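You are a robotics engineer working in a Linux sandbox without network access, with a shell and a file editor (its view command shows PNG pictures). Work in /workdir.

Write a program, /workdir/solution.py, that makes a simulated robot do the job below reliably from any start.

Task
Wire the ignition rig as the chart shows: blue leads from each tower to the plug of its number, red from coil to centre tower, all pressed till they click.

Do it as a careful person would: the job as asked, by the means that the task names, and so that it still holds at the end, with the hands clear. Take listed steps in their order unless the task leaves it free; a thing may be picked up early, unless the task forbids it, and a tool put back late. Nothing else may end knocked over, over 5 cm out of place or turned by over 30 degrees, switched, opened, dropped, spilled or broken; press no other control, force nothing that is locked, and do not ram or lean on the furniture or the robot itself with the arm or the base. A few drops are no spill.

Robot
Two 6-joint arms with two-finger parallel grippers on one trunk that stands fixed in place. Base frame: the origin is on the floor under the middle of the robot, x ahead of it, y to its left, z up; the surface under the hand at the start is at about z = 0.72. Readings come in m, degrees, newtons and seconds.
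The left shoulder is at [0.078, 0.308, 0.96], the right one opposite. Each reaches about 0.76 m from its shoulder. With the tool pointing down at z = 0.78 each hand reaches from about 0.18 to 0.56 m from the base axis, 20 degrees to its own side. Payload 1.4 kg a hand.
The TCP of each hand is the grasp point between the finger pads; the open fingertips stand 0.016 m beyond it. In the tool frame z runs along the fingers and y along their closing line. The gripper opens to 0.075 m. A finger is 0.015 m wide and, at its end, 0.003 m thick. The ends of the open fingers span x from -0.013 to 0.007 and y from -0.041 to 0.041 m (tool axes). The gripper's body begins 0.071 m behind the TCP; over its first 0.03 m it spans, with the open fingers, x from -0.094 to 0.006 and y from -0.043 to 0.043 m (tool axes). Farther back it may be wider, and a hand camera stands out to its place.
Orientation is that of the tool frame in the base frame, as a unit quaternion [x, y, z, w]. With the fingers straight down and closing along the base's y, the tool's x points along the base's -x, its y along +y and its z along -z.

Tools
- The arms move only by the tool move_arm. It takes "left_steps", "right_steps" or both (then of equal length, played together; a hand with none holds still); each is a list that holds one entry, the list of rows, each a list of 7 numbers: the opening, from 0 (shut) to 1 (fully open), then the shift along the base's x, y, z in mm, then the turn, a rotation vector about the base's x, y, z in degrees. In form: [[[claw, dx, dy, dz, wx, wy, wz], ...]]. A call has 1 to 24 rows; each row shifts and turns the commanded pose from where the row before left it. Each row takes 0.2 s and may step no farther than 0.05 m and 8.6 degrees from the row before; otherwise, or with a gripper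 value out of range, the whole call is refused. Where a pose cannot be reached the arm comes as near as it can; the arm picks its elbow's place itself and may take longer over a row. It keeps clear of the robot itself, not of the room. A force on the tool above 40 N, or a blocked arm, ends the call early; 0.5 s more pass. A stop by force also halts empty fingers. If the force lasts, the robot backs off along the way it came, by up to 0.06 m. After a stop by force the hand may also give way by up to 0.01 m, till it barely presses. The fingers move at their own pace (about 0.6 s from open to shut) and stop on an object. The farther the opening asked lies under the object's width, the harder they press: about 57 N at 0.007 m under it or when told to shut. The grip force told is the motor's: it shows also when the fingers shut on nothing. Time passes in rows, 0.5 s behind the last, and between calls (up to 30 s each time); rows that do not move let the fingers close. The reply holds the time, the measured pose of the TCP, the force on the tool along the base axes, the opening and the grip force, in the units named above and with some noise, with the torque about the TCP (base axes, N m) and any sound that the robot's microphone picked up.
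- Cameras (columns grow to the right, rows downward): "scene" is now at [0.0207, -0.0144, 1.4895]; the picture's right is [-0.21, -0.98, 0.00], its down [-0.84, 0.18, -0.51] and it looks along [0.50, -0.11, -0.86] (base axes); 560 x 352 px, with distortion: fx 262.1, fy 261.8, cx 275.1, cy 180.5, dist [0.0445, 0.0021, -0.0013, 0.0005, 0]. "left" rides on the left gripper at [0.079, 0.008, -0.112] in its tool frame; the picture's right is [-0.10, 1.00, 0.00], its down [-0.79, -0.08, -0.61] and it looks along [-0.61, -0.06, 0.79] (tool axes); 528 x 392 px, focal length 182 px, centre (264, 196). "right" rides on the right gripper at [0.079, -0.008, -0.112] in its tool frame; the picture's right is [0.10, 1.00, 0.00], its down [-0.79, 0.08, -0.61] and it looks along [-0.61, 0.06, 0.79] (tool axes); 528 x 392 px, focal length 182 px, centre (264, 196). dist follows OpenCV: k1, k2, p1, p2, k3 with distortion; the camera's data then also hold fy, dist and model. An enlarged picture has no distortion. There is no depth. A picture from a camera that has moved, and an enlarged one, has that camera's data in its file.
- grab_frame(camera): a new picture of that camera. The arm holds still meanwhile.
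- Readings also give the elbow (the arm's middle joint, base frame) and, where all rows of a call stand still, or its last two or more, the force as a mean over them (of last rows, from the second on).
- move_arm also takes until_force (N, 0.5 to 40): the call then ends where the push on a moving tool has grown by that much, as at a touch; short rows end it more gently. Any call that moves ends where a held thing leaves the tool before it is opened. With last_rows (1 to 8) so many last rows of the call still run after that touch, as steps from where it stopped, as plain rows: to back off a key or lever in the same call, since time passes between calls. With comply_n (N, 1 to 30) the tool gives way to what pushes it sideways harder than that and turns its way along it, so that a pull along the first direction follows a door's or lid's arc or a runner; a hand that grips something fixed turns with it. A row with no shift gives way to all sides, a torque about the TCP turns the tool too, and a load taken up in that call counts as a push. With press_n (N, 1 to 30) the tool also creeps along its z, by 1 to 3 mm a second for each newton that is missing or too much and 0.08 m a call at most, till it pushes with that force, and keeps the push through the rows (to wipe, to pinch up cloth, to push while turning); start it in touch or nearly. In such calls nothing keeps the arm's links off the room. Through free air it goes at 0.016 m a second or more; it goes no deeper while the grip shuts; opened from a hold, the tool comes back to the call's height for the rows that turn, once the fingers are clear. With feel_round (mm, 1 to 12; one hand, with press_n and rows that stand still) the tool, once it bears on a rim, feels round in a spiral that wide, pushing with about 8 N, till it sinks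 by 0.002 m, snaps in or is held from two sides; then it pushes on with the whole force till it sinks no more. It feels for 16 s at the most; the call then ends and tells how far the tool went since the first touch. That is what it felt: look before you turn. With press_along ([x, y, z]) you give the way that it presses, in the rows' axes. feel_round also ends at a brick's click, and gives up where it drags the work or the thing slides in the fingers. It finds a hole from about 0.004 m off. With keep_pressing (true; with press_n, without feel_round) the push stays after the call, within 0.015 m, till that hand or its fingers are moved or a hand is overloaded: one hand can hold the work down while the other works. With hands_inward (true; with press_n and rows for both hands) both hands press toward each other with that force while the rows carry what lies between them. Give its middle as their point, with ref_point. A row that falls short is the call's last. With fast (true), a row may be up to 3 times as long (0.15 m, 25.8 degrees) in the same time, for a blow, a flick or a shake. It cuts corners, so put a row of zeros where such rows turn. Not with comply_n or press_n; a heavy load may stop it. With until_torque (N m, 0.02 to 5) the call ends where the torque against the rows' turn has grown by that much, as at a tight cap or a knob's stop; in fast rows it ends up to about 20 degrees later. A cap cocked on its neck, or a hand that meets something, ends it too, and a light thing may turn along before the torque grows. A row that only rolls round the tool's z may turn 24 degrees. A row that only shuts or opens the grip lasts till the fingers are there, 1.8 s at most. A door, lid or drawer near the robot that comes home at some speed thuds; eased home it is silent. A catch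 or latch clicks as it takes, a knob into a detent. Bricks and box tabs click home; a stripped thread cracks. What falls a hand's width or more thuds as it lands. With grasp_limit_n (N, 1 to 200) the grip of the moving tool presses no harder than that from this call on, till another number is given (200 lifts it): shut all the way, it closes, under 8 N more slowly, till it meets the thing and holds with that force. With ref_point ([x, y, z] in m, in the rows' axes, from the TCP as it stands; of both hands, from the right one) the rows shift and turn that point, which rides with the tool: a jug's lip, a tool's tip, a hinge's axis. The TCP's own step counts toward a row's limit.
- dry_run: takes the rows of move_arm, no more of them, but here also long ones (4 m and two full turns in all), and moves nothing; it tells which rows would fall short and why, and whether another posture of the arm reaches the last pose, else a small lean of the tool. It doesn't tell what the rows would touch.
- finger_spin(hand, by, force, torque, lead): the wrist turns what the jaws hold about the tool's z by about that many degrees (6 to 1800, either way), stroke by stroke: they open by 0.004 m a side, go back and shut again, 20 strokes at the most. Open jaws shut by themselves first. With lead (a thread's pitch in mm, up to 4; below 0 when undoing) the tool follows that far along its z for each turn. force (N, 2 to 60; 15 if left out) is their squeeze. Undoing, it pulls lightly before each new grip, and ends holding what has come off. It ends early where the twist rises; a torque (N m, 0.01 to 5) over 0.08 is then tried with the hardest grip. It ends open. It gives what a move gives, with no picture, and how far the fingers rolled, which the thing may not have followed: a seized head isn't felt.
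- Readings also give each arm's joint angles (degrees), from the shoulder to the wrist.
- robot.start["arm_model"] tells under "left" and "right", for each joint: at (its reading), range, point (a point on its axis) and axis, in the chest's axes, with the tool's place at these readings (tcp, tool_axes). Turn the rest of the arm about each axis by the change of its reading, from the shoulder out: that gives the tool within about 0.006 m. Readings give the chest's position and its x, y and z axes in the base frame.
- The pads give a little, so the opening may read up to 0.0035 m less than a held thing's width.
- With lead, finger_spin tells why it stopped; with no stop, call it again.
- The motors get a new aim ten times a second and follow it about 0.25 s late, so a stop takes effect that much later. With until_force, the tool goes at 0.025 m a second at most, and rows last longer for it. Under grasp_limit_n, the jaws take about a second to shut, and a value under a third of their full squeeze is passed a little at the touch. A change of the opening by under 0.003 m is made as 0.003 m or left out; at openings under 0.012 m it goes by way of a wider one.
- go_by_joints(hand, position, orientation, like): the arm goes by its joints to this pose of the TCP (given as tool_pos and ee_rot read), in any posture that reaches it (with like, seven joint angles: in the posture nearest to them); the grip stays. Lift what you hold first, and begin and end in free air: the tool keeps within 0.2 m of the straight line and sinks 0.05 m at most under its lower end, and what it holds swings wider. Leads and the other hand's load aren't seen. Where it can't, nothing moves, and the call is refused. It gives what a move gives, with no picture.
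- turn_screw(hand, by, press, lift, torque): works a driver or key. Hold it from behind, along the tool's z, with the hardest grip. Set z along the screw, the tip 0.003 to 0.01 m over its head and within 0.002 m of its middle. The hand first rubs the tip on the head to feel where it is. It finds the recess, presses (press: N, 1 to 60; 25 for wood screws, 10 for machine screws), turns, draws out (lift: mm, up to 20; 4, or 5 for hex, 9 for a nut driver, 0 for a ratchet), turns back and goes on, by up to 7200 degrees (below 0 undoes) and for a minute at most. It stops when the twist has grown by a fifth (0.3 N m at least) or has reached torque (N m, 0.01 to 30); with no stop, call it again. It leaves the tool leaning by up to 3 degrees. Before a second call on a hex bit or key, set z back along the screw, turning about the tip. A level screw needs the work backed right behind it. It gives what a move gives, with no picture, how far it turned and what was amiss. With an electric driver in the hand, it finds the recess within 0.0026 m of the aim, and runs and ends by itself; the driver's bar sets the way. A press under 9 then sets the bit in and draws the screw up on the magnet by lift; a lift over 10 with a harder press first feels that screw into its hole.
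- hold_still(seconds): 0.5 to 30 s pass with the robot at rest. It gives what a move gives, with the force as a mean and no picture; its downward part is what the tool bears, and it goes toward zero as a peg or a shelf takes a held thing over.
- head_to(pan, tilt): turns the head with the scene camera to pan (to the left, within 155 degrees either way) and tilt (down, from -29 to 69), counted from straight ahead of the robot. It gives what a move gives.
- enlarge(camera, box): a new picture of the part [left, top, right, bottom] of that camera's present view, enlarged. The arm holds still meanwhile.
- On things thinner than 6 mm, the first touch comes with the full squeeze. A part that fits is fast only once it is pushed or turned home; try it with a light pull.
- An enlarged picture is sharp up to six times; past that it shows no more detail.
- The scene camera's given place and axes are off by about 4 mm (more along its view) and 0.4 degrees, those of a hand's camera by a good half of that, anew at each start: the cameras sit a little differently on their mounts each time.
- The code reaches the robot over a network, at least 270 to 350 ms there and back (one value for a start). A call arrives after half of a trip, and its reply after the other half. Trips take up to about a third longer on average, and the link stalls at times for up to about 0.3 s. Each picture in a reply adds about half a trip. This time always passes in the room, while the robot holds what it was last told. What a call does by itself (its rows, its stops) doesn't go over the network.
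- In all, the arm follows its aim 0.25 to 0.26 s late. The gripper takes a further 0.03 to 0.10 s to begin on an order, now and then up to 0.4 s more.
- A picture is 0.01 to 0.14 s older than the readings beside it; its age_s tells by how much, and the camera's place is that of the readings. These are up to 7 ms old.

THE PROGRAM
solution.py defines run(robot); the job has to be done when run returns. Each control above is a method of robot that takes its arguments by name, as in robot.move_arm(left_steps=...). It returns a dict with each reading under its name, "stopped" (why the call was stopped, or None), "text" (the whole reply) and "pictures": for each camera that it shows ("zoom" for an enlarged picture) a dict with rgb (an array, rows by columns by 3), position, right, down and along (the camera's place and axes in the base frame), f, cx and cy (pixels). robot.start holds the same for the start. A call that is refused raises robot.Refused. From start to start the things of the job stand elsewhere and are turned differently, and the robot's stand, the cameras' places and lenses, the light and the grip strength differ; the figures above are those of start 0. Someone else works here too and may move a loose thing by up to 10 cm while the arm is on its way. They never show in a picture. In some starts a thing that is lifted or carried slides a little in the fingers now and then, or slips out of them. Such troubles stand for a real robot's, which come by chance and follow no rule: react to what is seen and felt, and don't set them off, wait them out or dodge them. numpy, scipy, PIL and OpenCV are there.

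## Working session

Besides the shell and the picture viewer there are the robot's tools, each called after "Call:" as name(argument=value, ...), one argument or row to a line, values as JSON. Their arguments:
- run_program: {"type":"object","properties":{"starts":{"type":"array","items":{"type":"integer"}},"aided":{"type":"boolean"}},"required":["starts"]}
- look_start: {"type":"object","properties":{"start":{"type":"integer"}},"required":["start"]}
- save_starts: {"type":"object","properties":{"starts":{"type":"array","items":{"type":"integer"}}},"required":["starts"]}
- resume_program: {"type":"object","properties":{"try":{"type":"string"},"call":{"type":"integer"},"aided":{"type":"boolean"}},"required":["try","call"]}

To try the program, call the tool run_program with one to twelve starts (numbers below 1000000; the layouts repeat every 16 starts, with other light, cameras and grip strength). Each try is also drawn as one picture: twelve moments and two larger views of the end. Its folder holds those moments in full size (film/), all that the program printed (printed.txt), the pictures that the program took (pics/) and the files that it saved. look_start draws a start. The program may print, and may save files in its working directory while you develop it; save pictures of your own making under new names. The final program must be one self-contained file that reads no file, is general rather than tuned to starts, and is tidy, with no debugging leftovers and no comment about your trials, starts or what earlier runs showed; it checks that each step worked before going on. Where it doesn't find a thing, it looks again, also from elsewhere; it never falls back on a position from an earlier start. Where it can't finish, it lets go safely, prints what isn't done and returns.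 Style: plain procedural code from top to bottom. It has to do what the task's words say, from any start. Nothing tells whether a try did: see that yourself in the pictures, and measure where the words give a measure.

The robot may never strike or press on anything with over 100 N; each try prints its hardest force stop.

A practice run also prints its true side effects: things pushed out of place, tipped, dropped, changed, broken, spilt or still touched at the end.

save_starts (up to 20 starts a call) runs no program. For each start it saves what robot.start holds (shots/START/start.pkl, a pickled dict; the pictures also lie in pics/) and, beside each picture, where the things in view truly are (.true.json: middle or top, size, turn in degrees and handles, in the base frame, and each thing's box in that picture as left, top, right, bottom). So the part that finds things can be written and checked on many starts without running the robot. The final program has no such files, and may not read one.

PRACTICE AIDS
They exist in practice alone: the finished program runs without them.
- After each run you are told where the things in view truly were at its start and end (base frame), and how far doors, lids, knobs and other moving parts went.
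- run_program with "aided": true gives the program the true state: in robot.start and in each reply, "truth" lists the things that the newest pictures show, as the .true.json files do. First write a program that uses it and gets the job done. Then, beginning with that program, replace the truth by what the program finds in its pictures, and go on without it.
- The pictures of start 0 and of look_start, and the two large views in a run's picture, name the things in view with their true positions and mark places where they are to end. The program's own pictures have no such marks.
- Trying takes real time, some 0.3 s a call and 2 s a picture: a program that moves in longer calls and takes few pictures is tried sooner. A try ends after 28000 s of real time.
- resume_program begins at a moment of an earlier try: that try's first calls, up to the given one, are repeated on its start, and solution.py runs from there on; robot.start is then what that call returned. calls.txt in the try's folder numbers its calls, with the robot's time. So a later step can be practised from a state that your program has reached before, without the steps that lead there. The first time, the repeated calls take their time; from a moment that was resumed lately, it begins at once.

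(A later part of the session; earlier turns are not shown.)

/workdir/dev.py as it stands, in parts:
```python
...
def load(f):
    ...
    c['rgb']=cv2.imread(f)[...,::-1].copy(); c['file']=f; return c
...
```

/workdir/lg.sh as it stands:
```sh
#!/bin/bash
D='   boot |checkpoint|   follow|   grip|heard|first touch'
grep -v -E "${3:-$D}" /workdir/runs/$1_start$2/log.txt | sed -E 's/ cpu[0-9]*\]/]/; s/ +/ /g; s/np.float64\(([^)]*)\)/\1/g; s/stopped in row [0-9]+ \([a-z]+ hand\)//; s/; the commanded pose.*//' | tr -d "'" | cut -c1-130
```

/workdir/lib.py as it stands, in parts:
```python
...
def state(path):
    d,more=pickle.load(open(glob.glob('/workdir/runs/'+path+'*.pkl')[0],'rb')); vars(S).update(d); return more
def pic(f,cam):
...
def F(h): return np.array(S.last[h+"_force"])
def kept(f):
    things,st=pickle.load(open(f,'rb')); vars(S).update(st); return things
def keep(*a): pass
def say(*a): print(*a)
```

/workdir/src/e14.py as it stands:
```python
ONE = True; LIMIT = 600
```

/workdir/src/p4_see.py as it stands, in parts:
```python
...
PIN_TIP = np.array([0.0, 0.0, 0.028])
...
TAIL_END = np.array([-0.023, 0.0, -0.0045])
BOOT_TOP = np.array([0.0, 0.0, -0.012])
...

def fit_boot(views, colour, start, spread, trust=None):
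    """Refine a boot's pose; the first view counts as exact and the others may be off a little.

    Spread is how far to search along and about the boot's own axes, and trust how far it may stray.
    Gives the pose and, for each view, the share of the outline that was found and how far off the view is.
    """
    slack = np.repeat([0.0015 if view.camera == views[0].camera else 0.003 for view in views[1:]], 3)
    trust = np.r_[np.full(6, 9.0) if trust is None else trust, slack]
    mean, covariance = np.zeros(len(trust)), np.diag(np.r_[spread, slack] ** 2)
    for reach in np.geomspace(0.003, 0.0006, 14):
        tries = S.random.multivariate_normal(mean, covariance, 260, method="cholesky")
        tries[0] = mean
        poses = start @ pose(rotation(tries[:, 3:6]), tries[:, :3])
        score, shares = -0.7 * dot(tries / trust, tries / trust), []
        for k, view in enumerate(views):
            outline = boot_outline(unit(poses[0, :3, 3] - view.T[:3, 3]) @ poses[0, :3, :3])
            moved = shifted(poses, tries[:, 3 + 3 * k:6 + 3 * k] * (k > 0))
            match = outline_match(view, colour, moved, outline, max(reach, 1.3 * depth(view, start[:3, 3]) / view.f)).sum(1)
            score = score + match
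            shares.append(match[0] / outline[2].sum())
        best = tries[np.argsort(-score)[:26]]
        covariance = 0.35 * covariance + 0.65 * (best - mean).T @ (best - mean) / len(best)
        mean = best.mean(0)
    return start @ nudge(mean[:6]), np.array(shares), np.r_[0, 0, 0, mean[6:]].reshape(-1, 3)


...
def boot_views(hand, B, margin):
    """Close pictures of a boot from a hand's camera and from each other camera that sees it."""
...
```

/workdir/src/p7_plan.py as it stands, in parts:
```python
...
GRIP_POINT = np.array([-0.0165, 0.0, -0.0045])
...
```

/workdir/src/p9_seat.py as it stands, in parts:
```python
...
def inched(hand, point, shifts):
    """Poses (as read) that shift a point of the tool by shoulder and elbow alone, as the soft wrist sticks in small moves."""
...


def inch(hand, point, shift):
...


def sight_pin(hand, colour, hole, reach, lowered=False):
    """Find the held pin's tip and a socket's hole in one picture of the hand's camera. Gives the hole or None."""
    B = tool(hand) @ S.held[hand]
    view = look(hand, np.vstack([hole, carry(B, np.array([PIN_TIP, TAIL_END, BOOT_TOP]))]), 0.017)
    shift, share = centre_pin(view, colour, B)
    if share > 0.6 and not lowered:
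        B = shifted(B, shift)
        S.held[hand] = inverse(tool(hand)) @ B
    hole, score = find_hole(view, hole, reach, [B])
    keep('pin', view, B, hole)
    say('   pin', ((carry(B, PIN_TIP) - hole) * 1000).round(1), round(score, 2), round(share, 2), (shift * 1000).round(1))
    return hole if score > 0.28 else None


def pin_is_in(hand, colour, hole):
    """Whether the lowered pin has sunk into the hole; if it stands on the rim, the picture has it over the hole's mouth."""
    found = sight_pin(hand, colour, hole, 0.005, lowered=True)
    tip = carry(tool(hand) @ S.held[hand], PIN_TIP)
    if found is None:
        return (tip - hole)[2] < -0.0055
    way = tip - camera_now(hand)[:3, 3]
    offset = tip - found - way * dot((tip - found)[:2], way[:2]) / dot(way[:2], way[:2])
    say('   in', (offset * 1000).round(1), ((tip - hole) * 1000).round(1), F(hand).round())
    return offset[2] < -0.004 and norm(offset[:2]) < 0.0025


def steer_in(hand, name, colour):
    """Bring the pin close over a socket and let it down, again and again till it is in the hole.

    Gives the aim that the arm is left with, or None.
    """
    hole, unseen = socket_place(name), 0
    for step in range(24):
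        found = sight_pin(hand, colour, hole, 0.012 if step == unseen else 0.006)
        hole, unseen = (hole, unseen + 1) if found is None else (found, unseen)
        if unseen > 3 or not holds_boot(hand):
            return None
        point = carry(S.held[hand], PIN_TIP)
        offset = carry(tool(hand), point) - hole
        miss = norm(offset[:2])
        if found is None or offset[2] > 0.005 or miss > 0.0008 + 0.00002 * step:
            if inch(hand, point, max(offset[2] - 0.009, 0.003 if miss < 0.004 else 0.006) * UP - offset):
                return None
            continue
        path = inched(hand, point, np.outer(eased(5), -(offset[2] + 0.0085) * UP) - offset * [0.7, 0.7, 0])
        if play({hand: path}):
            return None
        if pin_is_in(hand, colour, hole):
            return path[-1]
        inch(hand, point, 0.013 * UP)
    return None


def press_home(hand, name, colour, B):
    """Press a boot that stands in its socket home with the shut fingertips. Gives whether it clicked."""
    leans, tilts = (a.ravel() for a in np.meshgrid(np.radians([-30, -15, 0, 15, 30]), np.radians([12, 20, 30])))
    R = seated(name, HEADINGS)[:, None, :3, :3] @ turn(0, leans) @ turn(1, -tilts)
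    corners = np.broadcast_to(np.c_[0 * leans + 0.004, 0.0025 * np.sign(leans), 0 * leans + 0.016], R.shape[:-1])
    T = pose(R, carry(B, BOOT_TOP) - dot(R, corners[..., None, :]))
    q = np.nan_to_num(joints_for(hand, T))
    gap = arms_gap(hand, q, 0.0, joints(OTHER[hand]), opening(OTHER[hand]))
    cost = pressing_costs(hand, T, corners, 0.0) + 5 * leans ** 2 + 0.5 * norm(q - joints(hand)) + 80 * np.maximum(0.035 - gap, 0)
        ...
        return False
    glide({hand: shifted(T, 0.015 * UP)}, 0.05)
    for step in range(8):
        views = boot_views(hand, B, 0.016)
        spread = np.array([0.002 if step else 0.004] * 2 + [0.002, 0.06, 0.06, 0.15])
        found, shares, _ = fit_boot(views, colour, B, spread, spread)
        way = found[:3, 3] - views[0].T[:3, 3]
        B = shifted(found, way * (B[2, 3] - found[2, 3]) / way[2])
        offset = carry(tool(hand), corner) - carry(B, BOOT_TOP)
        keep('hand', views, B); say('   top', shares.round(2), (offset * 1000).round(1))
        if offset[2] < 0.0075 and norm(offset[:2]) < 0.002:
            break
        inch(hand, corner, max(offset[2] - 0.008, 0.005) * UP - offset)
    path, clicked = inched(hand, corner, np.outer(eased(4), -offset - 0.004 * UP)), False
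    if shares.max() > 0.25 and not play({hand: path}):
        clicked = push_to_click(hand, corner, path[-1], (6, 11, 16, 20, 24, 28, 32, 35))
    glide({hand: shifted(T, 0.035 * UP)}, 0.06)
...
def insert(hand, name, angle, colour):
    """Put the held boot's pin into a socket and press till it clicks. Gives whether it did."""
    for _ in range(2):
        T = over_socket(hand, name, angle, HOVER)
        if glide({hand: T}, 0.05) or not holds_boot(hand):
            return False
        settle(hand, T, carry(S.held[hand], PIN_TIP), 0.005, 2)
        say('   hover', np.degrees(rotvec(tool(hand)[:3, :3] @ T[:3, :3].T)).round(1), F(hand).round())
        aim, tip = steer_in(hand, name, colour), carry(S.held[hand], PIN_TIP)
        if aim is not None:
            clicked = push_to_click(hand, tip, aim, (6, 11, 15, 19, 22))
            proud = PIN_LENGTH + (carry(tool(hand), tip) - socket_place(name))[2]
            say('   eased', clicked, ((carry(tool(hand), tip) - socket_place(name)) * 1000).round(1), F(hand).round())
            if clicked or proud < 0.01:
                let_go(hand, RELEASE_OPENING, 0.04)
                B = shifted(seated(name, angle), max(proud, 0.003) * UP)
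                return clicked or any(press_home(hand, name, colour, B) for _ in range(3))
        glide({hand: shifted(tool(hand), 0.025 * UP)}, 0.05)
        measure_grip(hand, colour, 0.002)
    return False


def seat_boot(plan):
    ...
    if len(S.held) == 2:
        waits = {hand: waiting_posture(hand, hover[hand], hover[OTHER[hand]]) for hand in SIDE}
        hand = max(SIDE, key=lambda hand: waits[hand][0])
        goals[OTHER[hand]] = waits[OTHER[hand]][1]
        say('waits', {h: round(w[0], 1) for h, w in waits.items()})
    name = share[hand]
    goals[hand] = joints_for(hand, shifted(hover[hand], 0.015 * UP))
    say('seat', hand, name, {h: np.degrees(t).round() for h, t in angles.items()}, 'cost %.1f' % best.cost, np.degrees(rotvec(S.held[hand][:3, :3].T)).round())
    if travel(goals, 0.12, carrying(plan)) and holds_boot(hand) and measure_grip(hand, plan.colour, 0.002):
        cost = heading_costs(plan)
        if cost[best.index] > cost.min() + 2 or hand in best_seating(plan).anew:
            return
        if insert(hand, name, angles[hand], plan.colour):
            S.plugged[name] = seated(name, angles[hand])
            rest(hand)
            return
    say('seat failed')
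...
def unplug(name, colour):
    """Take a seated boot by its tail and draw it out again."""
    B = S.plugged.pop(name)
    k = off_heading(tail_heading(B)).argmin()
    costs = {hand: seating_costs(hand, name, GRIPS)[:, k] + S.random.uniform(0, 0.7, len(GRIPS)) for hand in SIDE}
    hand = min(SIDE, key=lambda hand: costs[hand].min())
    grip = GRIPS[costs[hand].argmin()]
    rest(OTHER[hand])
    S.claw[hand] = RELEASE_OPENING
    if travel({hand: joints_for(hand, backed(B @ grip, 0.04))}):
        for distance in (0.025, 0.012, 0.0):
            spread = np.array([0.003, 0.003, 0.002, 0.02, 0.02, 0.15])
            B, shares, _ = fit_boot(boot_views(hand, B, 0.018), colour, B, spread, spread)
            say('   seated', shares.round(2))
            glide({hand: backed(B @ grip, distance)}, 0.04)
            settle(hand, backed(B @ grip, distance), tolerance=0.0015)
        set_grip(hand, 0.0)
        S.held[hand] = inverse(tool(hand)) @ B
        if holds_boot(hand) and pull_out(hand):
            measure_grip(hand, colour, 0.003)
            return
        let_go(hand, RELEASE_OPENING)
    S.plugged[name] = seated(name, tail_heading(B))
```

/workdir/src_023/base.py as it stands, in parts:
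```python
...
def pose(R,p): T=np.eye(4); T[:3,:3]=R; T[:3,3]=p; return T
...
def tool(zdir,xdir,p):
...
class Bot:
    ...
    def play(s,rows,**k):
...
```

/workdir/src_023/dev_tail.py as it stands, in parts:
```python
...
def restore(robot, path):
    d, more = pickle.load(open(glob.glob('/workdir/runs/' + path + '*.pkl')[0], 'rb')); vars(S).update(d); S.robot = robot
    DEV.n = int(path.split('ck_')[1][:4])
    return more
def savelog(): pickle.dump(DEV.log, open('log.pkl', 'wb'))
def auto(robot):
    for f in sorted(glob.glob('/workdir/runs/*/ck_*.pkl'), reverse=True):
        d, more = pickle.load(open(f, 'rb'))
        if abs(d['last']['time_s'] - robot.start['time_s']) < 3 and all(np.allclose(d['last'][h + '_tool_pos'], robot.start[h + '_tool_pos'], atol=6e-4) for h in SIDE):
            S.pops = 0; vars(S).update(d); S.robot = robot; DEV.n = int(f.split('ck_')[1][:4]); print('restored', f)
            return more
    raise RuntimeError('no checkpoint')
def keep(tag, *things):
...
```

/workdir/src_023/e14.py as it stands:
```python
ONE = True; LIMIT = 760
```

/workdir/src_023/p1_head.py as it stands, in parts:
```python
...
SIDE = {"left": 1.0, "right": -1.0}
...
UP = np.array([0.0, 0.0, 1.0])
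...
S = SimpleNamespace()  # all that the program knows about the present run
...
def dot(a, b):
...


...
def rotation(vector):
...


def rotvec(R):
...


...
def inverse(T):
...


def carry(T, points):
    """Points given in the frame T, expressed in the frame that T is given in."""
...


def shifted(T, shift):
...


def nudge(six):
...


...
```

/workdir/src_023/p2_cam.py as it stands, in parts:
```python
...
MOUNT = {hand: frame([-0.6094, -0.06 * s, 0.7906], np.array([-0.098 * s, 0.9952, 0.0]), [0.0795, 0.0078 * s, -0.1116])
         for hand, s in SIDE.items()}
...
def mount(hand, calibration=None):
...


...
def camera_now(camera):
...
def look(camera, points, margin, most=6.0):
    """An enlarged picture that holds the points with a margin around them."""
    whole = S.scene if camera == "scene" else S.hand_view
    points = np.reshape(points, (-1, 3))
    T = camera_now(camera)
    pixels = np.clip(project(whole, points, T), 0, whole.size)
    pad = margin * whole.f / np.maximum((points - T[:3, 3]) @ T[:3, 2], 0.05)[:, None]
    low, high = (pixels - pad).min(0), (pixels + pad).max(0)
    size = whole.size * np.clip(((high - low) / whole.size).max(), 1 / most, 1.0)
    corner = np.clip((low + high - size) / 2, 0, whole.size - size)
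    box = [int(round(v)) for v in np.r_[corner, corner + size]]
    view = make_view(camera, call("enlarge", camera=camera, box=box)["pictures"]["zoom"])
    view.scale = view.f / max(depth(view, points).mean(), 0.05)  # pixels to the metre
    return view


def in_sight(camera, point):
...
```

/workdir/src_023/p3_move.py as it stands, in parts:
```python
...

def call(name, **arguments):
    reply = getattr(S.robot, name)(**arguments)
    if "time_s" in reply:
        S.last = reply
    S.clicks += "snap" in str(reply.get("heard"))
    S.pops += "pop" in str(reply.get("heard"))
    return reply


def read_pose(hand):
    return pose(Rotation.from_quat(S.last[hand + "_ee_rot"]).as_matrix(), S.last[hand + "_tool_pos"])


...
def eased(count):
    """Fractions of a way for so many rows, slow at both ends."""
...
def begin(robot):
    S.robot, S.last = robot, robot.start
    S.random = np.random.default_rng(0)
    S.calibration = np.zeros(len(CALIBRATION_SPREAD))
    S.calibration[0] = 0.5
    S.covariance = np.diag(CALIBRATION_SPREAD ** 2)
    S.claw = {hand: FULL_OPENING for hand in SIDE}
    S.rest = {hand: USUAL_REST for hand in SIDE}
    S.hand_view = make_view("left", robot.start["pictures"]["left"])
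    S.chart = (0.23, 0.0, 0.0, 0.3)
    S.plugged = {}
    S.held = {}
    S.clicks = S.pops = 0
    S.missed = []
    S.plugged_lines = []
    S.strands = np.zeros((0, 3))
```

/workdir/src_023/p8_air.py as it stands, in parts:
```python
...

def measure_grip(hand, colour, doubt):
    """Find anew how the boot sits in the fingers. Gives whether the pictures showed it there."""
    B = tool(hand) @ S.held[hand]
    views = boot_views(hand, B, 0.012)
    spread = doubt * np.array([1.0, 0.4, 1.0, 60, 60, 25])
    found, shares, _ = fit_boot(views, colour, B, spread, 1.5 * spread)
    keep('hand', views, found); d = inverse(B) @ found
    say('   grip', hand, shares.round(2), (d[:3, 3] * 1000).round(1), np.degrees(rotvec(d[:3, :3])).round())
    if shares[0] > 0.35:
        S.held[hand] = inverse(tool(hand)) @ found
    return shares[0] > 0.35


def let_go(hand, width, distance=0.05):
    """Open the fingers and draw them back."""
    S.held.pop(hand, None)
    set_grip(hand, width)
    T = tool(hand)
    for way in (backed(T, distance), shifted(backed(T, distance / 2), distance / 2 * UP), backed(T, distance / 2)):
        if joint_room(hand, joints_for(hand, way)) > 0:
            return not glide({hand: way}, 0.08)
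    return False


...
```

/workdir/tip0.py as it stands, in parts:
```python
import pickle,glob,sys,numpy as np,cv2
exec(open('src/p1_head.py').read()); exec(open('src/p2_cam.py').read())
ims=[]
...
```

Call:
resume_program(
  try="020_start1",
  call=136,
)

```text
start 1: the program ran to its end; ended at 514 s after 178 calls; force stops 0; side effects: none; picture: runs/025_start1/film.png
truly, at the start (base frame, m): blue ignition lead middle [0.426, 0.066, 0.738]; black boot middle [0.273, 0.055, 0.746], turned -90.0 degrees; black boot middle [0.579, 0.055, 0.746], turned 90.0 degrees; blue ignition lead middle [0.515, 0.145, 0.74]; black boot middle [0.364, 0.112, 0.728], turned -160.0 degrees; black boot middle [0.633, 0.112, 0.728], turned 65.0 degrees; blue ignition lead middle [0.483, 0.061, 0.731]; black boot middle [0.387, 0.044, 0.729], turned -121.0 degrees; black boot middle [0.53, 0.014, 0.73], turned 45.0 degrees; blue ignition lead middle [0.496, -0.284, 0.725]; black boot middle [0.353, -0.352, 0.728], turned 9.0 degrees; black boot middle [0.601, -0.253, 0.728], turned -84.0 degrees; blue ignition lead middle [0.427, -0.456, 0.734]; black boot middle [0.309, -0.43, 0.728], turned -61.0 degrees; blue ignition lead middle [0.395, -0.35, 0.729]; black boot middle [0.253, -0.434, 0.728], turned -49.0 degrees
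truly, at the end (base frame, m): blue ignition lead middle [0.426, 0.066, 0.738]; black boot middle [0.273, 0.055, 0.746], turned -90.0 degrees; black boot middle [0.579, 0.055, 0.746], turned 90.0 degrees; blue ignition lead middle [0.47, -0.101, 0.822]; black boot middle [0.381, -0.178, 0.829], turned -125.0 degrees; black boot middle [0.456, -0.009, 0.792], turned -66.0 degrees; blue ignition lead middle [0.483, 0.061, 0.731]; black boot middle [0.386, 0.044, 0.729], turned -128.0 degrees; black boot middle [0.53, 0.014, 0.73], turned 45.0 degrees; blue ignition lead middle [0.496, -0.284, 0.725]; black boot middle [0.353, -0.352, 0.728], turned 9.0 degrees; black boot middle [0.601, -0.253, 0.728], turned -84.0 degrees; blue ignition lead middle [0.427, -0.456, 0.734]; black boot middle [0.309, -0.43, 0.728], turned -61.0 degrees; black boot middle [0.503, -0.376, 0.727], turned -62.0 degrees; blue ignition lead middle [0.395, -0.35, 0.729]
restored /workdir/runs/023_start1/ck_0136.pkl
plugged 2 time 513 calls 314
```

```bash
cd /workdir; ./lg.sh 025 1 'checkpoint|   boot '
```

```text
[136 289s] waits {left: 0.4, right: 0.5}
[136 289s] seat right tower 4 {left: 0.0, right: -50.0} cost 2.7 [ -2. -11. 2.]
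[136 289s] way 69 0.0
[141 299s] grip right [0.53 0.46 0.59] [ 1. 0.7 -3.1] [-2. -2. 0.]
[142 302s] hover [ 0.1 0.2 -0.4] [-6. -3. -1.]
[143 302s] pin [-1.6 -1.2 22.8] 0.7 0.86 [-0.5 0.4 -0.4]
[145 304s] pin [ 1. -0.9 12.9] 0.69 0.88 [ 0.5 -0.1 0.2]
[147 305s] pin [1.2 0.1 4. ] 0.62 0.41 [ 0.3 -0.3 0.2]
[149 307s] pin [ 1.5 -0.2 3.6] 0.62 0.4 [0.6 0.2 0.1]
[151 309s] pin [1.4 1. 2.4] 0.6 0.43 [ 0. -0.1 0.1]
[153 311s] pin [-1.1 0.3 2.1] 0.57 0.59 [-0.1 0.1 -0.1]
[155 312s] pin [-1.1 0.5 2.2] 0.58 0.55 [-0.1 -0. -0. ]
[157 314s] pin [0.8 0.2 2.8] 0.6 0.37 [0.5 0.4 0. ]
[159 316s] pin [ 0.1 -0.1 -3.9] 0.43 0.09 [-0.4 -0.6 0.1]
[159 316s] in [ 0. 0. -3.6] [-0.2 0.5 -5.4] [-7. -2. 3.]
[161 318s] pin [ 0.5 -0.7 4.5] 0.62 0.57 [-0.5 -0.5 0. ]
[163 321s] pin [ 0.3 -0.2 -3.7] 0.47 0.12 [-0.9 -0.1 -0.3]
[163 321s] in [ 0.1 0.1 -3.1] [ 0.3 -0.3 -5.6] [-5. -1. 2.]
[165 323s] pin [-0.9 -0.8 3.6] 0.59 0.61 [-0.8 -0.1 -0.2]
[167 324s] pin [-0.8 -0.5 3.7] 0.6 0.69 [ 0.2 0.3 -0.1]
[169 327s] pin [ 0. 0.2 -5. ] 0.36 0.11 [ 0. -0.9 0.4]
[169 327s] in [ 0.1 0.1 -5.2] [-0.4 0.3 -5.8] [-7. -3. 2.]
[170 329s] push 6 [ 0.2 -0.5 -0.5] [-3. -1. 5.]
[171 331s] push 11 [ 0.2 -1. -1.9] [ 1. -0. 8.]
[172 334s] push 15 [ 0.7 -2.8 -5.6] [3. 3. 8.]
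[173 338s] push 19 [ 0.5 -3.3 -7.3] [ 0. 4. 20.]
[174 341s] push 22 [ 0.6 -3.1 -8. ] [-5. -1. 22.]
[175 343s] eased False [ -0.6 0.5 -12.5] [-0. 0. 4.]
[177 346s] press tower 4 0.1
[182 349s] top [0.46 0.52 0.58] [ 1.4 -2.2 17.6]
[186 352s] top [0.45 0.35 0.6 ] [ 0.4 -1.2 9.2]
[190 354s] top [0.46 0.31 0.57] [0.3 0. 4.9]
[192 359s] push 6 [ 0.2 -0.5 0.2] [-4. -2. 9.]
[193 361s] push 11 [-0.4 -0.4 -0.3] [-1. -1. 13.]
[194 364s] {heard: snap}
[194 364s] push 16 [ 0.3 -2.2 -4.7] [-0. 1. 13.]
[197 371s] seat left plug 4 {left: 0.0, right: -50.0} cost 2.6 [59. 10. 6.]
[200 372s] grip left [0.64 0.57] [ 2.2 -0.1 -0.3] [ 3. 2. -1.]
[202 376s] hover [-0.6 0.2 -0.7] [-12. 3. 2.]
[203 376s] pin [ 1.1 1.8 26. ] 0.67 0.66 [2.3 0.4 0.3]
[205 378s] pin [-1.9 2.8 17.3] 0.66 0.8 [0.7 0.1 0.2]
[207 379s] pin [ 1.4 -1.6 8.1] 0.62 0.81 [-0.4 -0.5 0.5]
[209 381s] pin [-1.9 0. 3.2] 0.59 0.74 [0.4 0. 0.1]
[211 383s] pin [-2. -0.1 2. ] 0.57 0.72 [-0.1 0.1 -0.2]
[213 385s] pin [ 0.1 -0.8 2.4] 0.6 0.72 [ 0.2 -0. 0.1]
[215 387s] pin [ 0.2 -0.4 2.5] 0.59 0.71 [-0.2 -0.2 0.2]
[215 387s] in [0.1 0. 2.8] [-1.5 -2.3 1.1] [-6. 2. 7.]
[217 389s] pin [-0.1 -0. 2.4] 0.6 0.68 [-0.1 0. -0.1]
[219 392s] pin [0.3 0.2 2.4] 0.59 0.7 [-0.4 -0.4 0.3]
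[219 392s] in [0.3 0.1 2.4] [-0.4 -0.4 0.5] [-10. 4. 6.]
[221 394s] pin [-1.2 1. 2.6] 0.59 0.74 [-0.7 -0.3 0.1]
[223 396s] pin [0.5 1.1 2. ] 0.59 0.7 [ 0.9 0.4 -0.1]
[225 397s] pin [ 4.1 -2.7 4.6] 0.56 0.82 [-0.5 -0.6 0.5]
[227 399s] pin [-2.7 0.4 4.7] 0.57 0.82 [ 0. 0.1 -0.1]
[229 401s] pin [ 0.8 -1.1 7.5] 0.62 0.83 [-0.1 -0.1 0.1]
[231 402s] pin [-1.2 0.3 4.2] 0.62 0.76 [ 0.1 -0.2 0.3]
[233 404s] pin [ 0.2 -0.3 2.9] 0.59 0.69 [ 0.1 0. -0. ]
[235 406s] pin [ 0.2 -0.1 3.1] 0.57 0.67 [-0.1 0.2 -0.3]
[235 406s] in [0.2 0.1 3.2] [-1.7 -2.4 1.4] [-11. 4. 7.]
[237 408s] pin [-1.2 1.9 2.2] 0.59 0.71 [-0.2 0.7 -0.9]
[239 410s] pin [ 1. -0. 2.4] 0.59 0.74 [-0.3 -0.6 0.6]
[241 413s] pin [ 0.6 -0. 2.3] 0.59 0.7 [ 0.4 -0. 0.2]
[241 413s] in [0.6 0.2 2.5] [ 0.2 -0.4 0.1] [-10. 6. 7.]
[243 415s] pin [-0.7 0.3 3.9] 0.61 0.74 [ 0.4 -0.1 0.2]
[245 417s] pin [ 0.5 -0.5 2.9] 0.59 0.69 [-0. 0.1 -0.1]
[245 417s] in [0.3 0.1 3.5] [ 0.1 -0.2 1.1] [3. 2. 6.]
[247 419s] pin [-0.2 0.9 3.4] 0.6 0.72 [-0.2 -0.2 0.2]
[249 422s] pin [ 4.7 -2.1 1.9] 0.48 0.82 [-0.1 -0.3 0.4]
[249 422s] in [3.6 1.2 4.7] [ 3.8 -1. 1. ] [2. 1. 6.]
[251 424s] pin [ 0.1 -0.4 4.1] 0.61 0.76 [-0.8 -0.3 0. ]
[253 426s] pin [ 2.8 -1.7 2.6] 0.52 0.8 [0.8 0.1 0.2]
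[253 426s] in [2.1 0.6 4.5] [ 2. -1.4 1. ] [-11. 5. 6.]
[255 428s] pin [ 1.5 -1.6 3.3] 0.57 0.77 [0.8 0.1 0.2]
[257 430s] pin [ 0.8 -1.3 3.6] 0.58 0.72 [-0.2 -0.2 0.2]
[259 431s] pin [-1.2 0.1 3.3] 0.59 0.67 [ 0.2 0.5 -0.5]
[261 434s] pin [-0.9 1.1 3.3] 0.6 0.69 [-0.4 -0.4 0.3]
[261 434s] in [-0.5 -0.1 2.2] [-2.2 -0.5 1.3] [-12. 3. 5.]
[263 436s] pin [-1.7 2.1 5.9] 0.62 0.76 [ 0. -0.6 0.7]
[265 438s] pin [ 4.2 -1.2 7.8] 0.58 0.74 [-0.3 0. -0.2]
[269 441s] grip left [0.48 0.62] [1.3 1. 0.6] [ 7. -3. -5.]
[269 441s] seat failed
[269 441s] seat left plug 4 {left: 30.0, right: -50.0} cost 5.7 [48. 13. 10.]
[272 445s] grip left [0.65 0.63] [-2. -0.6 3.4] [ 4. -1. 3.]
[273 447s] hover [-0.2 -0.6 -0. ] [ 3. 0. -1.]
[274 447s] pin [-0.8 0.5 24. ] 0.69 0.87 [-0.3 -0.6 0.1]
[276 449s] pin [ 3.3 -1.4 17.8] 0.68 0.86 [-0.3 -0.7 0.2]
[278 451s] pin [ 1.1 -0.8 9.2] 0.67 0.88 [-0.3 -0.1 -0.1]
[280 453s] pin [-1.1 0.4 3.6] 0.59 0.86 [0.2 0.1 0.1]
[282 454s] pin [-1.1 0.3 1.4] 0.57 0.79 [-0. 0.3 -0.2]
[284 456s] pin [-0.5 0.1 1.8] 0.58 0.81 [-0. -0. -0.]
[286 458s] pin [-0.1 -0.4 -5.4] 0.39 0.81 [ 1. -0.8 1. ]
[286 458s] in [-0.3 -0.3 -5.2] [-1.6 -1.1 -5. ] [-10. 4. 5.]
[287 461s] push 6 [ 0.4 1.4 -2. ] [-2. 1. 7.]
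[288 463s] push 11 [ 1. 3.9 -7.5] [-1. -0. 12.]
[289 466s] push 15 [ 1.4 4.5 -9.8] [-6. 0. 18.]
[290 470s] push 19 [ 1. 4.9 -11.6] [-4. 1. 24.]
[291 474s] push 22 [ -1.1 6.5 -15.6] [-4. 1. 27.]
[292 476s] eased False [ 1.4 1.7 -12.5] [-3. 1. 6.]
[294 480s] press plug 4 0.6
[298 486s] top [0.66 0.55] [-5.8 4.1 16.6]
[301 488s] top [0.67 0.6 ] [ 2.1 -0.5 7.6]
[303 490s] top [0.7] [ 3.1 -0.2 5.3]
[306 492s] top [0.7 0.56] [1.3 0.9 3.8]
[308 496s] push 6 [-0.2 0.1 0.2] [-2. 2. 8.]
[309 498s] push 11 [-1.2 1. -1.6] [ 2. -2. 14.]
[310 502s] push 16 [-1.1 2.2 -4.1] [ 2. -3. 17.]
[311 505s] {heard: snap}
[311 505s] push 20 [-2.5 3.1 -9.1] [ 2. -2. 20.]
```

```bash
cd /workdir && cat t27.py; python3 t27.py 025 1 141 200 269 272
```

```text
from lib import *
ims=[];lab=[]
r,s=sys.argv[1:3]
for n in sys.argv[3:]:
    f=glob.glob(f'runs/{r}_start{s}/keep_{int(n):04d}_*.pkl')[0]
    V,B=kept(f)[:2]
    for k in range(3):
        if k<len(V): ims.append(draw_boot(V[k],B,size=260,half=0.045)); lab.append(n+V[k].camera)
        else: ims.append(np.zeros((260,260,3),np.uint8)); lab.append('')
sheet(ims,6,labels=lab)
```

View /workdir/v/a.png

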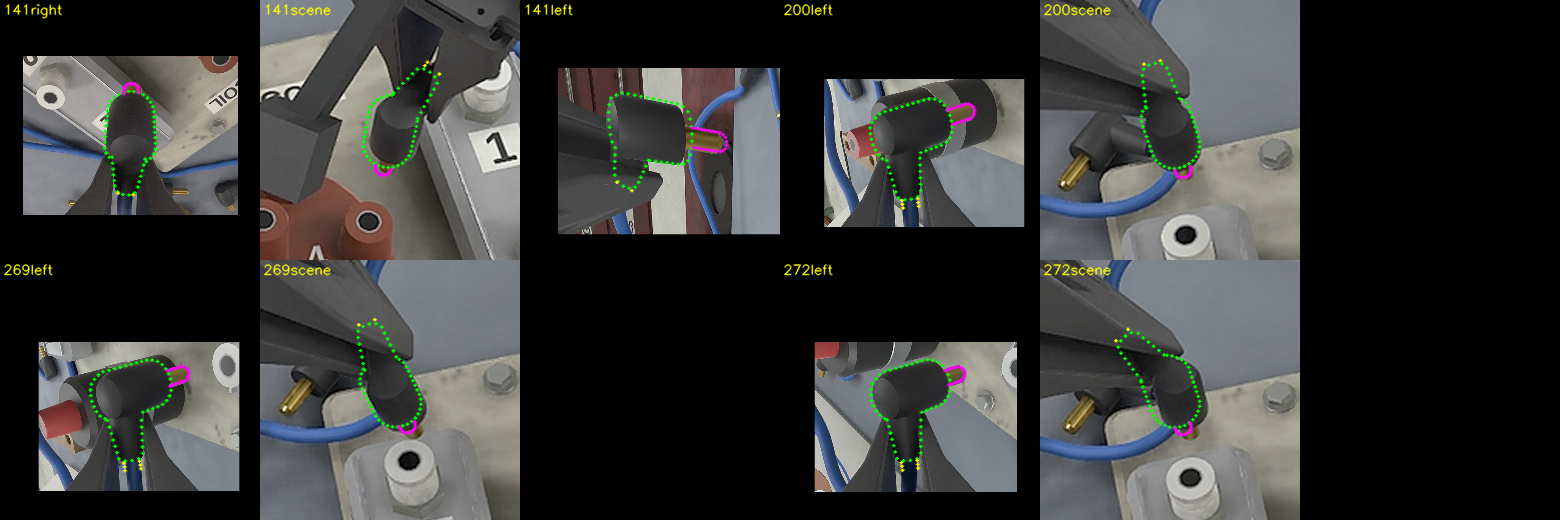

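```bash
cd /workdir && python3 - <<'E'
p='src/p4_see.py'; s=open(p).read()
s=s.replace('''def fit_boot(views, colour, start, spread, trust=None):
    """Refine a boot's pose; the first view counts as exact and the others may be off a little.

    Spread is how far to search along and about the boot's own axes, and trust how far it may stray.
''','''def fit_boot(views, colour, start, spread, trust=None, pivot=np.zeros(3)):
    """Refine a boot's pose; the first view counts as exact and the others may be off a little.

    Spread is how far to search along and about the boot's own axes through the pivot, and trust how far it may stray.
''')
s=s.replace('''        poses = start @ pose(rotation(tries[:, 3:6]), tries[:, :3])
        score, shares''','''        poses = start @ pose(rotation(tries[:, 3:6]), tries[:, :3] + pivot) @ pose(np.eye(3), -pivot)
        score, shares''')
s=s.replace('''    return start @ nudge(mean[:6]), np.array(shares),''','''    return start @ shifted(nudge(mean[:6]), pivot) @ pose(np.eye(3), -pivot), np.array(shares),''')
open(p,'w').write(s)

p='src/p8_air.py'; s=open(p).read()
s=s.replace('''    spread = doubt * np.array([1.0, 0.4, 1.0, 60, 60, 25])
    found, shares, _ = fit_boot(views, colour, B, spread, 1.5 * spread)
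''','''    spread = np.array([doubt, doubt, doubt, 0.2, 0.12, 0.08])
    found, shares, _ = max((fit_boot(views, colour, B, spread, spread, GRIP_POINT) for _ in range(3)), key=lambda fit: fit[1].sum())
''')
s=s.replace("measure_grip(hand, colour, 0.003)","measure_grip(hand, colour, 0.002)")
open(p,'w').write(s)

p='src/p9_seat.py'; s=open(p).read()
s=s.replace("measure_grip(hand, colour, 0.002)","measure_grip(hand, colour, 0.0012)").replace("measure_grip(hand, plan.colour, 0.002)","measure_grip(hand, plan.colour, 0.0012)").replace("measure_grip(hand, colour, 0.003)","measure_grip(hand, colour, 0.002)")
a=s.index("def pin_is_in("); b=s.index("def steer_in(")
s=s[:a]+'''def lower_pin(hand, colour, hole):
    """Let the pin down for as long as the pictures show it sinking. Gives the arm's aim once it is in the hole.

    Where it lands on the rim instead, that tells its true range from the camera, and it is lifted again.
    """
    point, aim, sunk = carry(S.held[hand], PIN_TIP), read_pose(hand), 0.0
    start = carry(tool(hand), point) - hole
    drops = np.r_[eased(4) * (start[2] + 0.006), start[2] + 0.008 + 0.002 * np.arange(4)]
    path = inched(hand, point, -np.outer(drops, UP) - start * [0.7, 0.7, 0])
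    for first, last in ((0, 4), (4, 6), (6, 8)):
        if play({hand: path[first:last]}, aim):
            return None
        aim, found = path[last - 1], sight_pin(hand, colour, hole, 0.005, lowered=True)
        tip = carry(tool(hand), point)
        way = camera_now(hand)[:3, 3] - tip
        way, offset = way / way[2], tip - (hole if found is None else found)
        before, sunk = sunk, -offset[2] - (0.002 if found is None else -dot(offset[:2], way[:2]) / dot(way[:2], way[:2]))
        say('   sunk', round(sunk * 1000, 1), ((tip - hole) * 1000).round(1), F(hand).round())
        if sunk < before + 0.001:
            break
        if sunk > 0.0045:
            return aim
    if found is not None:
        S.held[hand] = inverse(tool(hand)) @ shifted(tool(hand) @ S.held[hand], -0.8 * np.clip(offset[2] + 0.0007, -0.003, 0.003) * way)
    play({hand: path[[1, 0]]}, aim)
    inch(hand, point, 0.004 * UP)
    return None


'''+s[b:]
a=s.index("        path = inched(hand, point, np.outer(eased(5)"); b=s.index("def press_home(")
s=s[:a]+'''        aim = lower_pin(hand, colour, hole)
        if aim is not None:
            return aim
    return None


'''+s[b:]
open(p,'w').write(s)
E
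sed -n '/^def lower_pin/,/^def press_home/p' src/p9_seat.py; cat > t46.py <<'E'
from lib import *
for a in sys.argv[1:]:
    r,s,n=a.split(':')
    f=glob.glob(f'runs/{r}_start{s}/keep_{int(n):04d}_hand.pkl')[0]
    V,found=kept(f); h=V[0].camera; B=tool(h)@S.held[h]
    print(a,[v.camera for v in V]); d=inverse(B)@found; print('  old',((carry(found,PIN_TIP)-carry(B,PIN_TIP))*1000).round(1),np.degrees(rotvec(d[:3,:3])).round())
    for k in range(4):
        t=time.time(); sp=np.array([.0012]*3+[.2,.12,.08])
        g,sh,_=fit_boot(V,'blue',B,sp,sp,GRIP_POINT); d=inverse(B)@g
        print('  new',((carry(g,PIN_TIP)-carry(B,PIN_TIP))*1000).round(1),np.degrees(rotvec(d[:3,:3])).round(),sh.round(2),'grip y %.1f'%(carry(inverse(tool(h))@g,GRIP_POINT)[1]*1000),'%.2fs'%(time.time()-t))
E
python3 t46.py 025:1:141 025:1:200 025:1:269 025:1:272 023:1:305
```

```text
def lower_pin(hand, colour, hole):
    """Let the pin down for as long as the pictures show it sinking. Gives the arm's aim once it is in the hole.

    Where it lands on the rim instead, that tells its true range from the camera, and it is lifted again.
    """
    point, aim, sunk = carry(S.held[hand], PIN_TIP), read_pose(hand), 0.0
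    start = carry(tool(hand), point) - hole
    drops = np.r_[eased(4) * (start[2] + 0.006), start[2] + 0.008 + 0.002 * np.arange(4)]
    path = inched(hand, point, -np.outer(drops, UP) - start * [0.7, 0.7, 0])
    for first, last in ((0, 4), (4, 6), (6, 8)):
        if play({hand: path[first:last]}, aim):
            return None
        aim, found = path[last - 1], sight_pin(hand, colour, hole, 0.005, lowered=True)
        tip = carry(tool(hand), point)
        way = camera_now(hand)[:3, 3] - tip
        way, offset = way / way[2], tip - (hole if found is None else found)
        before, sunk = sunk, -offset[2] - (0.002 if found is None else -dot(offset[:2], way[:2]) / dot(way[:2], way[:2]))
        say('   sunk', round(sunk * 1000, 1), ((tip - hole) * 1000).round(1), F(hand).round())
        if sunk < before + 0.001:
            break
        if sunk > 0.0045:
            return aim
    if found is not None:
        S.held[hand] = inverse(tool(hand)) @ shifted(tool(hand) @ S.held[hand], -0.8 * np.clip(offset[2] + 0.0007, -0.003, 0.003) * way)
    play({hand: path[[1, 0]]}, aim)
    inch(hand, point, 0.004 * UP)
    return None


def steer_in(hand, name, colour):
    """Bring the pin close over a socket and let it down, again and again till it is in the hole.

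    Gives the aim that the arm is left with, or None.
    """
    hole, unseen = socket_place(name), 0
    for step in range(24):
        found = sight_pin(hand, colour, hole, 0.012 if step == unseen else 0.006)
        hole, unseen = (hole, unseen + 1) if found is None else (found, unseen)
        if unseen > 3 or not holds_boot(hand):
            return None
        point = carry(S.held[hand], PIN_TIP)
        offset = carry(tool(hand), point) - hole
        miss = norm(offset[:2])
        if found is None or offset[2] > 0.005 or miss > 0.0008 + 0.00002 * step:
            if inch(hand, point, max(offset[2] - 0.009, 0.003 if miss < 0.004 else 0.006) * UP - offset):
                return None
            continue
        aim = lower_pin(hand, colour, hole)
        if aim is not None:
            return aim
    return None


def press_home(hand, name, colour, B):
025:1:141 ['right', 'scene', 'left']
  old [1.5 1.  3.1] [-2. -2.  0.]
  new [2.6 0.2 0.3] [-2. -2.  2.] [0.53 0.43 0.55] grip y 0.7 0.13s
  new [ 2.7 -0.1  0.2] [-2. -2.  0.] [0.49 0.44 0.53] grip y 1.2 0.11s
  new [2.5 0.1 0.6] [-2. -2.  0.] [0.51 0.46 0.58] grip y 1.1 0.11s
  new [2.4 0.2 0.7] [-2. -2.  1.] [0.51 0.45 0.58] grip y 1.0 0.11s
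025:1:200 ['left', 'scene']
  old [-3.1 -1.6  0.3] [ 3.  2. -1.]
  new [-3.1 -1.9  0.1] [ 3.  2. -1.] [0.63 0.56] grip y 1.1 0.08s
  new [-2.9 -2.3 -0.1] [ 3.  2. -1.] [0.62 0.56] grip y 1.1 0.07s
  new [-3.1 -2.   0.2] [ 3.  2. -1.] [0.63 0.56] grip y 1.1 0.08s
  new [-2.9 -2.3 -0.1] [ 3.  2. -1.] [0.63 0.56] grip y 1.2 0.08s
025:1:269 ['left', 'scene']
  old [ 0.  -2.4 -0.4] [ 7. -3. -5.]
  new [ 0.4 -3.4 -1. ] [ 7. -2. -4.] [0.5  0.62] grip y 0.1 0.08s
  new [ 0.3 -3.4 -1.1] [ 7. -1. -3.] [0.53 0.62] grip y 0.1 0.08s
  new [ 0.3 -3.  -0.9] [ 7. -2. -4.] [0.51 0.62] grip y 0.1 0.08s
  new [ 0.4 -3.2 -1. ] [ 7. -2. -4.] [0.5  0.62] grip y 0.1 0.08s
025:1:272 ['left', 'scene']
  old [ 3.2 -1.2 -3.4] [ 4. -1.  3.]
  new [ 2.5 -0.5 -2.4] [ 4. -0.  3.] [0.63 0.63] grip y 1.9 0.08s
  new [ 2.7 -0.7 -2.6] [ 4. -0.  3.] [0.64 0.63] grip y 2.0 0.08s
  new [ 2.8 -0.7 -2.8] [ 4. -1.  3.] [0.64 0.62] grip y 2.0 0.08s
  new [ 3.  -0.9 -3. ] [ 5. -1.  3.] [0.64 0.62] grip y 2.1 0.08s
023:1:305 ['left', 'scene']
  old [ 3.6 -5.8 -0.7] [12. -1.  3.]
  new [ 3.6 -5.8 -0.8] [11. -1.  2.] [0.64 0.65] grip y 1.6 0.08s
  new [ 3.6 -5.6 -0.6] [12. -1.  2.] [0.64 0.64] grip y 1.6 0.08s
  new [ 3.8 -6.  -1. ] [11. -1.  3.] [0.66 0.65] grip y 1.5 0.08s
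  new [ 3.7 -5.8 -0.8] [11. -1.  2.] [0.65 0.65] grip y 1.6 0.08s
```

```bash
cd /workdir && python3 - <<'E'
p='src/p8_air.py'; s=open(p).read()
a=s.index("def measure_grip("); b=s.index("def let_go(")
s=s[:a]+'''def tool_of(view):
    """The tool's pose at the moment of a hand camera's picture."""
    return view.T @ inverse(mount(view.camera))


def measure_grip(hand, colour, doubt):
    """Find anew how the boot sits in the fingers. Gives whether the pictures showed it there."""
    views = boot_views(hand, tool(hand) @ S.held[hand], 0.012)
    spread = np.array([doubt, doubt, doubt, 0.2, 0.12, 0.08])
    found, shares, _ = fit_boot(views, colour, tool_of(views[0]) @ S.held[hand], spread, spread, GRIP_POINT)
    keep('hand', views, found); d = inverse(tool_of(views[0]) @ S.held[hand]) @ found
    say('   grip', hand, shares.round(2), ((carry(d, GRIP_POINT) - GRIP_POINT) * 1000).round(1), np.degrees(rotvec(d[:3, :3])).round())
    if shares[0] > 0.35:
        S.held[hand] = inverse(tool_of(views[0])) @ found
    return shares[0] > 0.35


'''+s[b:]
open(p,'w').write(s)
p='src/p9_seat.py'; s=open(p).read()
s=s.replace('''    B = tool(hand) @ S.held[hand]
    view = look(hand, np.vstack([hole, carry(B, np.array([PIN_TIP, TAIL_END, BOOT_TOP]))]), 0.017)
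    shift, share''','''    view = look(hand, np.vstack([hole, carry(tool(hand) @ S.held[hand], np.array([PIN_TIP, TAIL_END, BOOT_TOP]))]), 0.017)
    B = tool(hand) @ S.held[hand]
    shift, share''')
s=s.replace("offset = carry(tool(hand), corner) - carry(B, BOOT_TOP)","offset = carry(tool_of(views[0]), corner) - carry(B, BOOT_TOP)")
open(p,'w').write(s)
E
python3 - <<'E'
from lib import *
for n in (203,205,215):
    v,B,hole=kept(f'runs/025_start1/keep_{n:04d}_pin.pkl'); print(((tool_of(v)-tool('left'))[:3,3]*1000).round(2))
for n in (200,272):
    V,B=kept(f'runs/025_start1/keep_{n:04d}_hand.pkl'); print(((tool_of(V[0])-tool('left'))[:3,3]*1000).round(2))
E
echo "LIMIT = 1500" > src/e14.py; ./mk.sh src/p[1-9]_*.py src/dev_tail.py src/e14.py; python3 -c "import solution"
```

```text
[ 0.3   0.9  -0.83]
[ 0.56  0.65 -1.07]
[ 0.42  0.58 -0.36]
[-3.02  1.59  0.06]
[ 1.27  1.   -1.54]
```

```bash
cd /workdir && sed -n '202,206p' runs/025_start1/calls.txt; python3 - <<'E'
from lib import *
for f in sorted(glob.glob('runs/025_start1/keep_*_pin.pkl'))[:44:2]:
    v,B,hole=kept(f); h=v.camera
    d=inverse(read_pose(h)@MOUNT[h])@v.told
    print(f[21:26],h,S.last['time_s'],(d[:3,3]*1000).round(2),np.degrees(rotvec(d[:3,:3])).round(3), ((tool_of(v)-tool(h))[:3,3]*1000).round(2))
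print(S.last.keys()); print(S.last['text'][:600])
E
```

```text
202 375.7 s move_arm
203 376.0 s enlarge
204 377.5 s move_arm
205 377.9 s enlarge
206 379.4 s move_arm
0143_ right 301.7 [0.3  0.57 0.47] [-0.09   0.076  0.099] [ 0.95 -0.34  0.23]
0147_ right 305.4 [0.02 0.97 0.52] [-0.06   0.047  0.075] [ 0.89 -0.76  0.43]
0151_ right 308.8 [-0.04  0.87  0.54] [ 0.023 -0.067  0.055] [ 0.51 -0.83  0.23]
0155_ right 312.3 [0.43 0.75 0.44] [-0.04  -0.066  0.024] [ 0.82 -0.49  0.28]
0159_ right 316.4 [0.58 0.69 0.5 ] [ 0.057 -0.106  0.085] [ 0.74 -0.33  0.02]
0163_ right 320.8 [0.07 0.24 0.1 ] [-0.088  0.046  0.031] [ 0.41 -0.17  0.22]
0167_ right 324.4 [0.21 0.46 0.11] [-0.057 -0.042  0.123] [ 0.43 -0.28  0.34]
0203_ left 375.7 [ 0.69  0.62 -0.25] [ 0.148  0.193 -0.01 ] [ 0.3   0.9  -0.83]
0207_ left 379.4 [ 0.41 -0.09  0.13] [-0.031  0.083 -0.019] [ 0.15  0.2  -0.57]
0211_ left 382.8 [ 0.69  0.66 -0.32] [ 0.08  -0.026 -0.017] [ 0.36  0.74 -0.27]
0215_ left 387.1 [ 0.47  0.46 -0.15] [ 0.005  0.069 -0.03 ] [ 0.42  0.58 -0.36]
0219_ left 391.7 [ 0.76  0.19 -0.41] [-0.052 -0.051  0.012] [ 0.2   0.75 -0.29]
0223_ left 395.5 [0.71 0.95 0.32] [-0.017 -0.131  0.072] [ 1.06  0.24 -0.17]
0227_ left 398.9 [ 0.64  0.34 -0.14] [-0.005  0.041  0.029] [ 0.37  0.61 -0.46]
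0231_ left 402.2 [ 0.79  0.48 -0.05] [ 0.024 -0.118  0.054] [ 0.41  0.44 -0.29]
0235_ left 406.3 [ 0.44  0.44 -0.17] [-0.04   0.049  0.02 ] [ 0.49  0.58 -0.26]
0239_ left 410.2 [ 0.4   0.11 -0.25] [-0.028  0.121 -0.009] [ 0.17  0.61 -0.43]
0243_ left 414.7 [ 0.81  0.54 -0.09] [0.019 0.012 0.087] [ 0.53  0.67 -0.54]
0247_ left 419.0 [0.54 0.27 0.05] [-0.053  0.032  0.028] [ 0.47  0.39 -0.42]
0251_ left 423.7 [ 0.77 -0.14 -0.43] [ 0.066 -0.062  0.067] [-0.35  0.6  -0.46]
0255_ left 428.1 [ 0.82  0.44 -0.05] [-0.038 -0.029  0.044] [ 0.57  0.59 -0.44]
0259_ left 431.4 [ 1.13  0.74 -0.01] [ 0.018 -0.034  0.019] [ 0.76  0.78 -0.68]
dict_keys(['stopped', 'text', 'time_s', 'left_tool_pos', 'left_ee_rot', 'left_force', 'left_torque', 'left_opening', 'left_grasp_force', 'left_joint angles', 'left_elbow', 'right_tool_pos', 'right_ee_rot', 'right_force', 'right_torque', 'right_opening', 'right_grasp_force', 'right_joint angles', 'right_elbow', "left joints allow a turn about the tool's z of", 'chest position', 'chest axes', 'head pan, tilt'])
time_s: 431.4
left_tool_pos: [0.4747, -0.0039, 0.8272]
left_ee_rot: [0.069, 0.874, -0.473, -0.084]
left_force: [11.7, -2.9, -3.0]
left_torque: [0.01, 0.09, -0.01]
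left_opening: 0.01
left_grasp_force: 58.3
left_joint angles: [19.7, 70.6, 0.0, 47.2, 54.2, 32.9, 15.0]
left_elbow: [0.313, 0.2091, 1.0482]
right_tool_pos: [0.3123, -0.4725, 1.126]
right_ee_rot: [0.292, 0.859, -0.1, 0.41]
right_force: [0.7, 0.0, -0.5]
right_torque: [0.02, 0.1, -0.03]
right_opening: 0.0
right_grasp_force: 44.4
right_joint angles: [-36.4, -21.5, 0.0, 99.7, 52.1, 87.0, 2.6]
right_elbow: [-0.0021, -0.254, 1.2058]
left joi
```

```bash
cd /workdir && python3 - <<'E'
p='src/p3_move.py'; s=open(p).read()
s=s.replace('''def call(name, **arguments):
    reply = getattr(S.robot, name)(**arguments)
    if "time_s" in reply:
        S.last = reply
''','''def take_readings(reply):
    S.last = reply
    S.read = {hand: pose(Rotation.from_quat(reply[hand + "_ee_rot"]).as_matrix(), reply[hand + "_tool_pos"]) for hand in SIDE}


def call(name, **arguments):
    reply = getattr(S.robot, name)(**arguments)
    if "time_s" in reply:
        take_readings(reply)
''')
s=s.replace('''    return pose(Rotation.from_quat(S.last[hand + "_ee_rot"]).as_matrix(), S.last[hand + "_tool_pos"])
''','''    return S.read[hand]
''')
s=s.replace("    S.robot, S.last = robot, robot.start\n","    S.robot = robot\n    take_readings(robot.start)\n")
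open(p,'w').write(s)
p='src/p2_cam.py'; s=open(p).read()
s=s.replace('''  # pixels to the metre
''','''  # pixels to the metre
    if camera != "scene":  # the camera's place is newer than the arm's last reading
        S.read[camera] = view.told @ inverse(MOUNT[camera])
''')
open(p,'w').write(s)
p='src/p8_air.py'; s=open(p).read()
a=s.index("def tool_of("); b=s.index("def measure_grip(")
s=s[:a]+s[b:]
s=s.replace("tool_of(views[0])","tool(hand)")
open(p,'w').write(s)
p='src/p9_seat.py'; s=open(p).read()
s=s.replace("tool_of(views[0])","tool(hand)")
open(p,'w').write(s)
p='src/dev_tail.py'; s=open(p).read()
s=s.replace("S.pops = 0; vars(S).update(d); S.robot = robot;","S.pops = 0; vars(S).update(d); S.robot = robot; take_readings(robot.start);")
open(p,'w').write(s)
p='lib.py'; s=open(p).read()
s=s.replace("things,st=pickle.load(open(f,'rb')); vars(S).update(st); return things","things,st=pickle.load(open(f,'rb')); take_readings(st['last']); vars(S).update(st); return things")
s=s.replace("vars(S).update(d); return more","take_readings(d['last']); vars(S).update(d); return more")
open(p,'w').write(s)
E
echo "LIMIT = 1400" > src/e14.py; ./mk.sh src/p[1-9]_*.py src/dev_tail.py src/e14.py; python3 -c "import solution"; df -h /workdir | tail -1; du -sh runs
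```

```text
/dev/vda        252G  3.9G   78G   5% /
2.4G	runs
```

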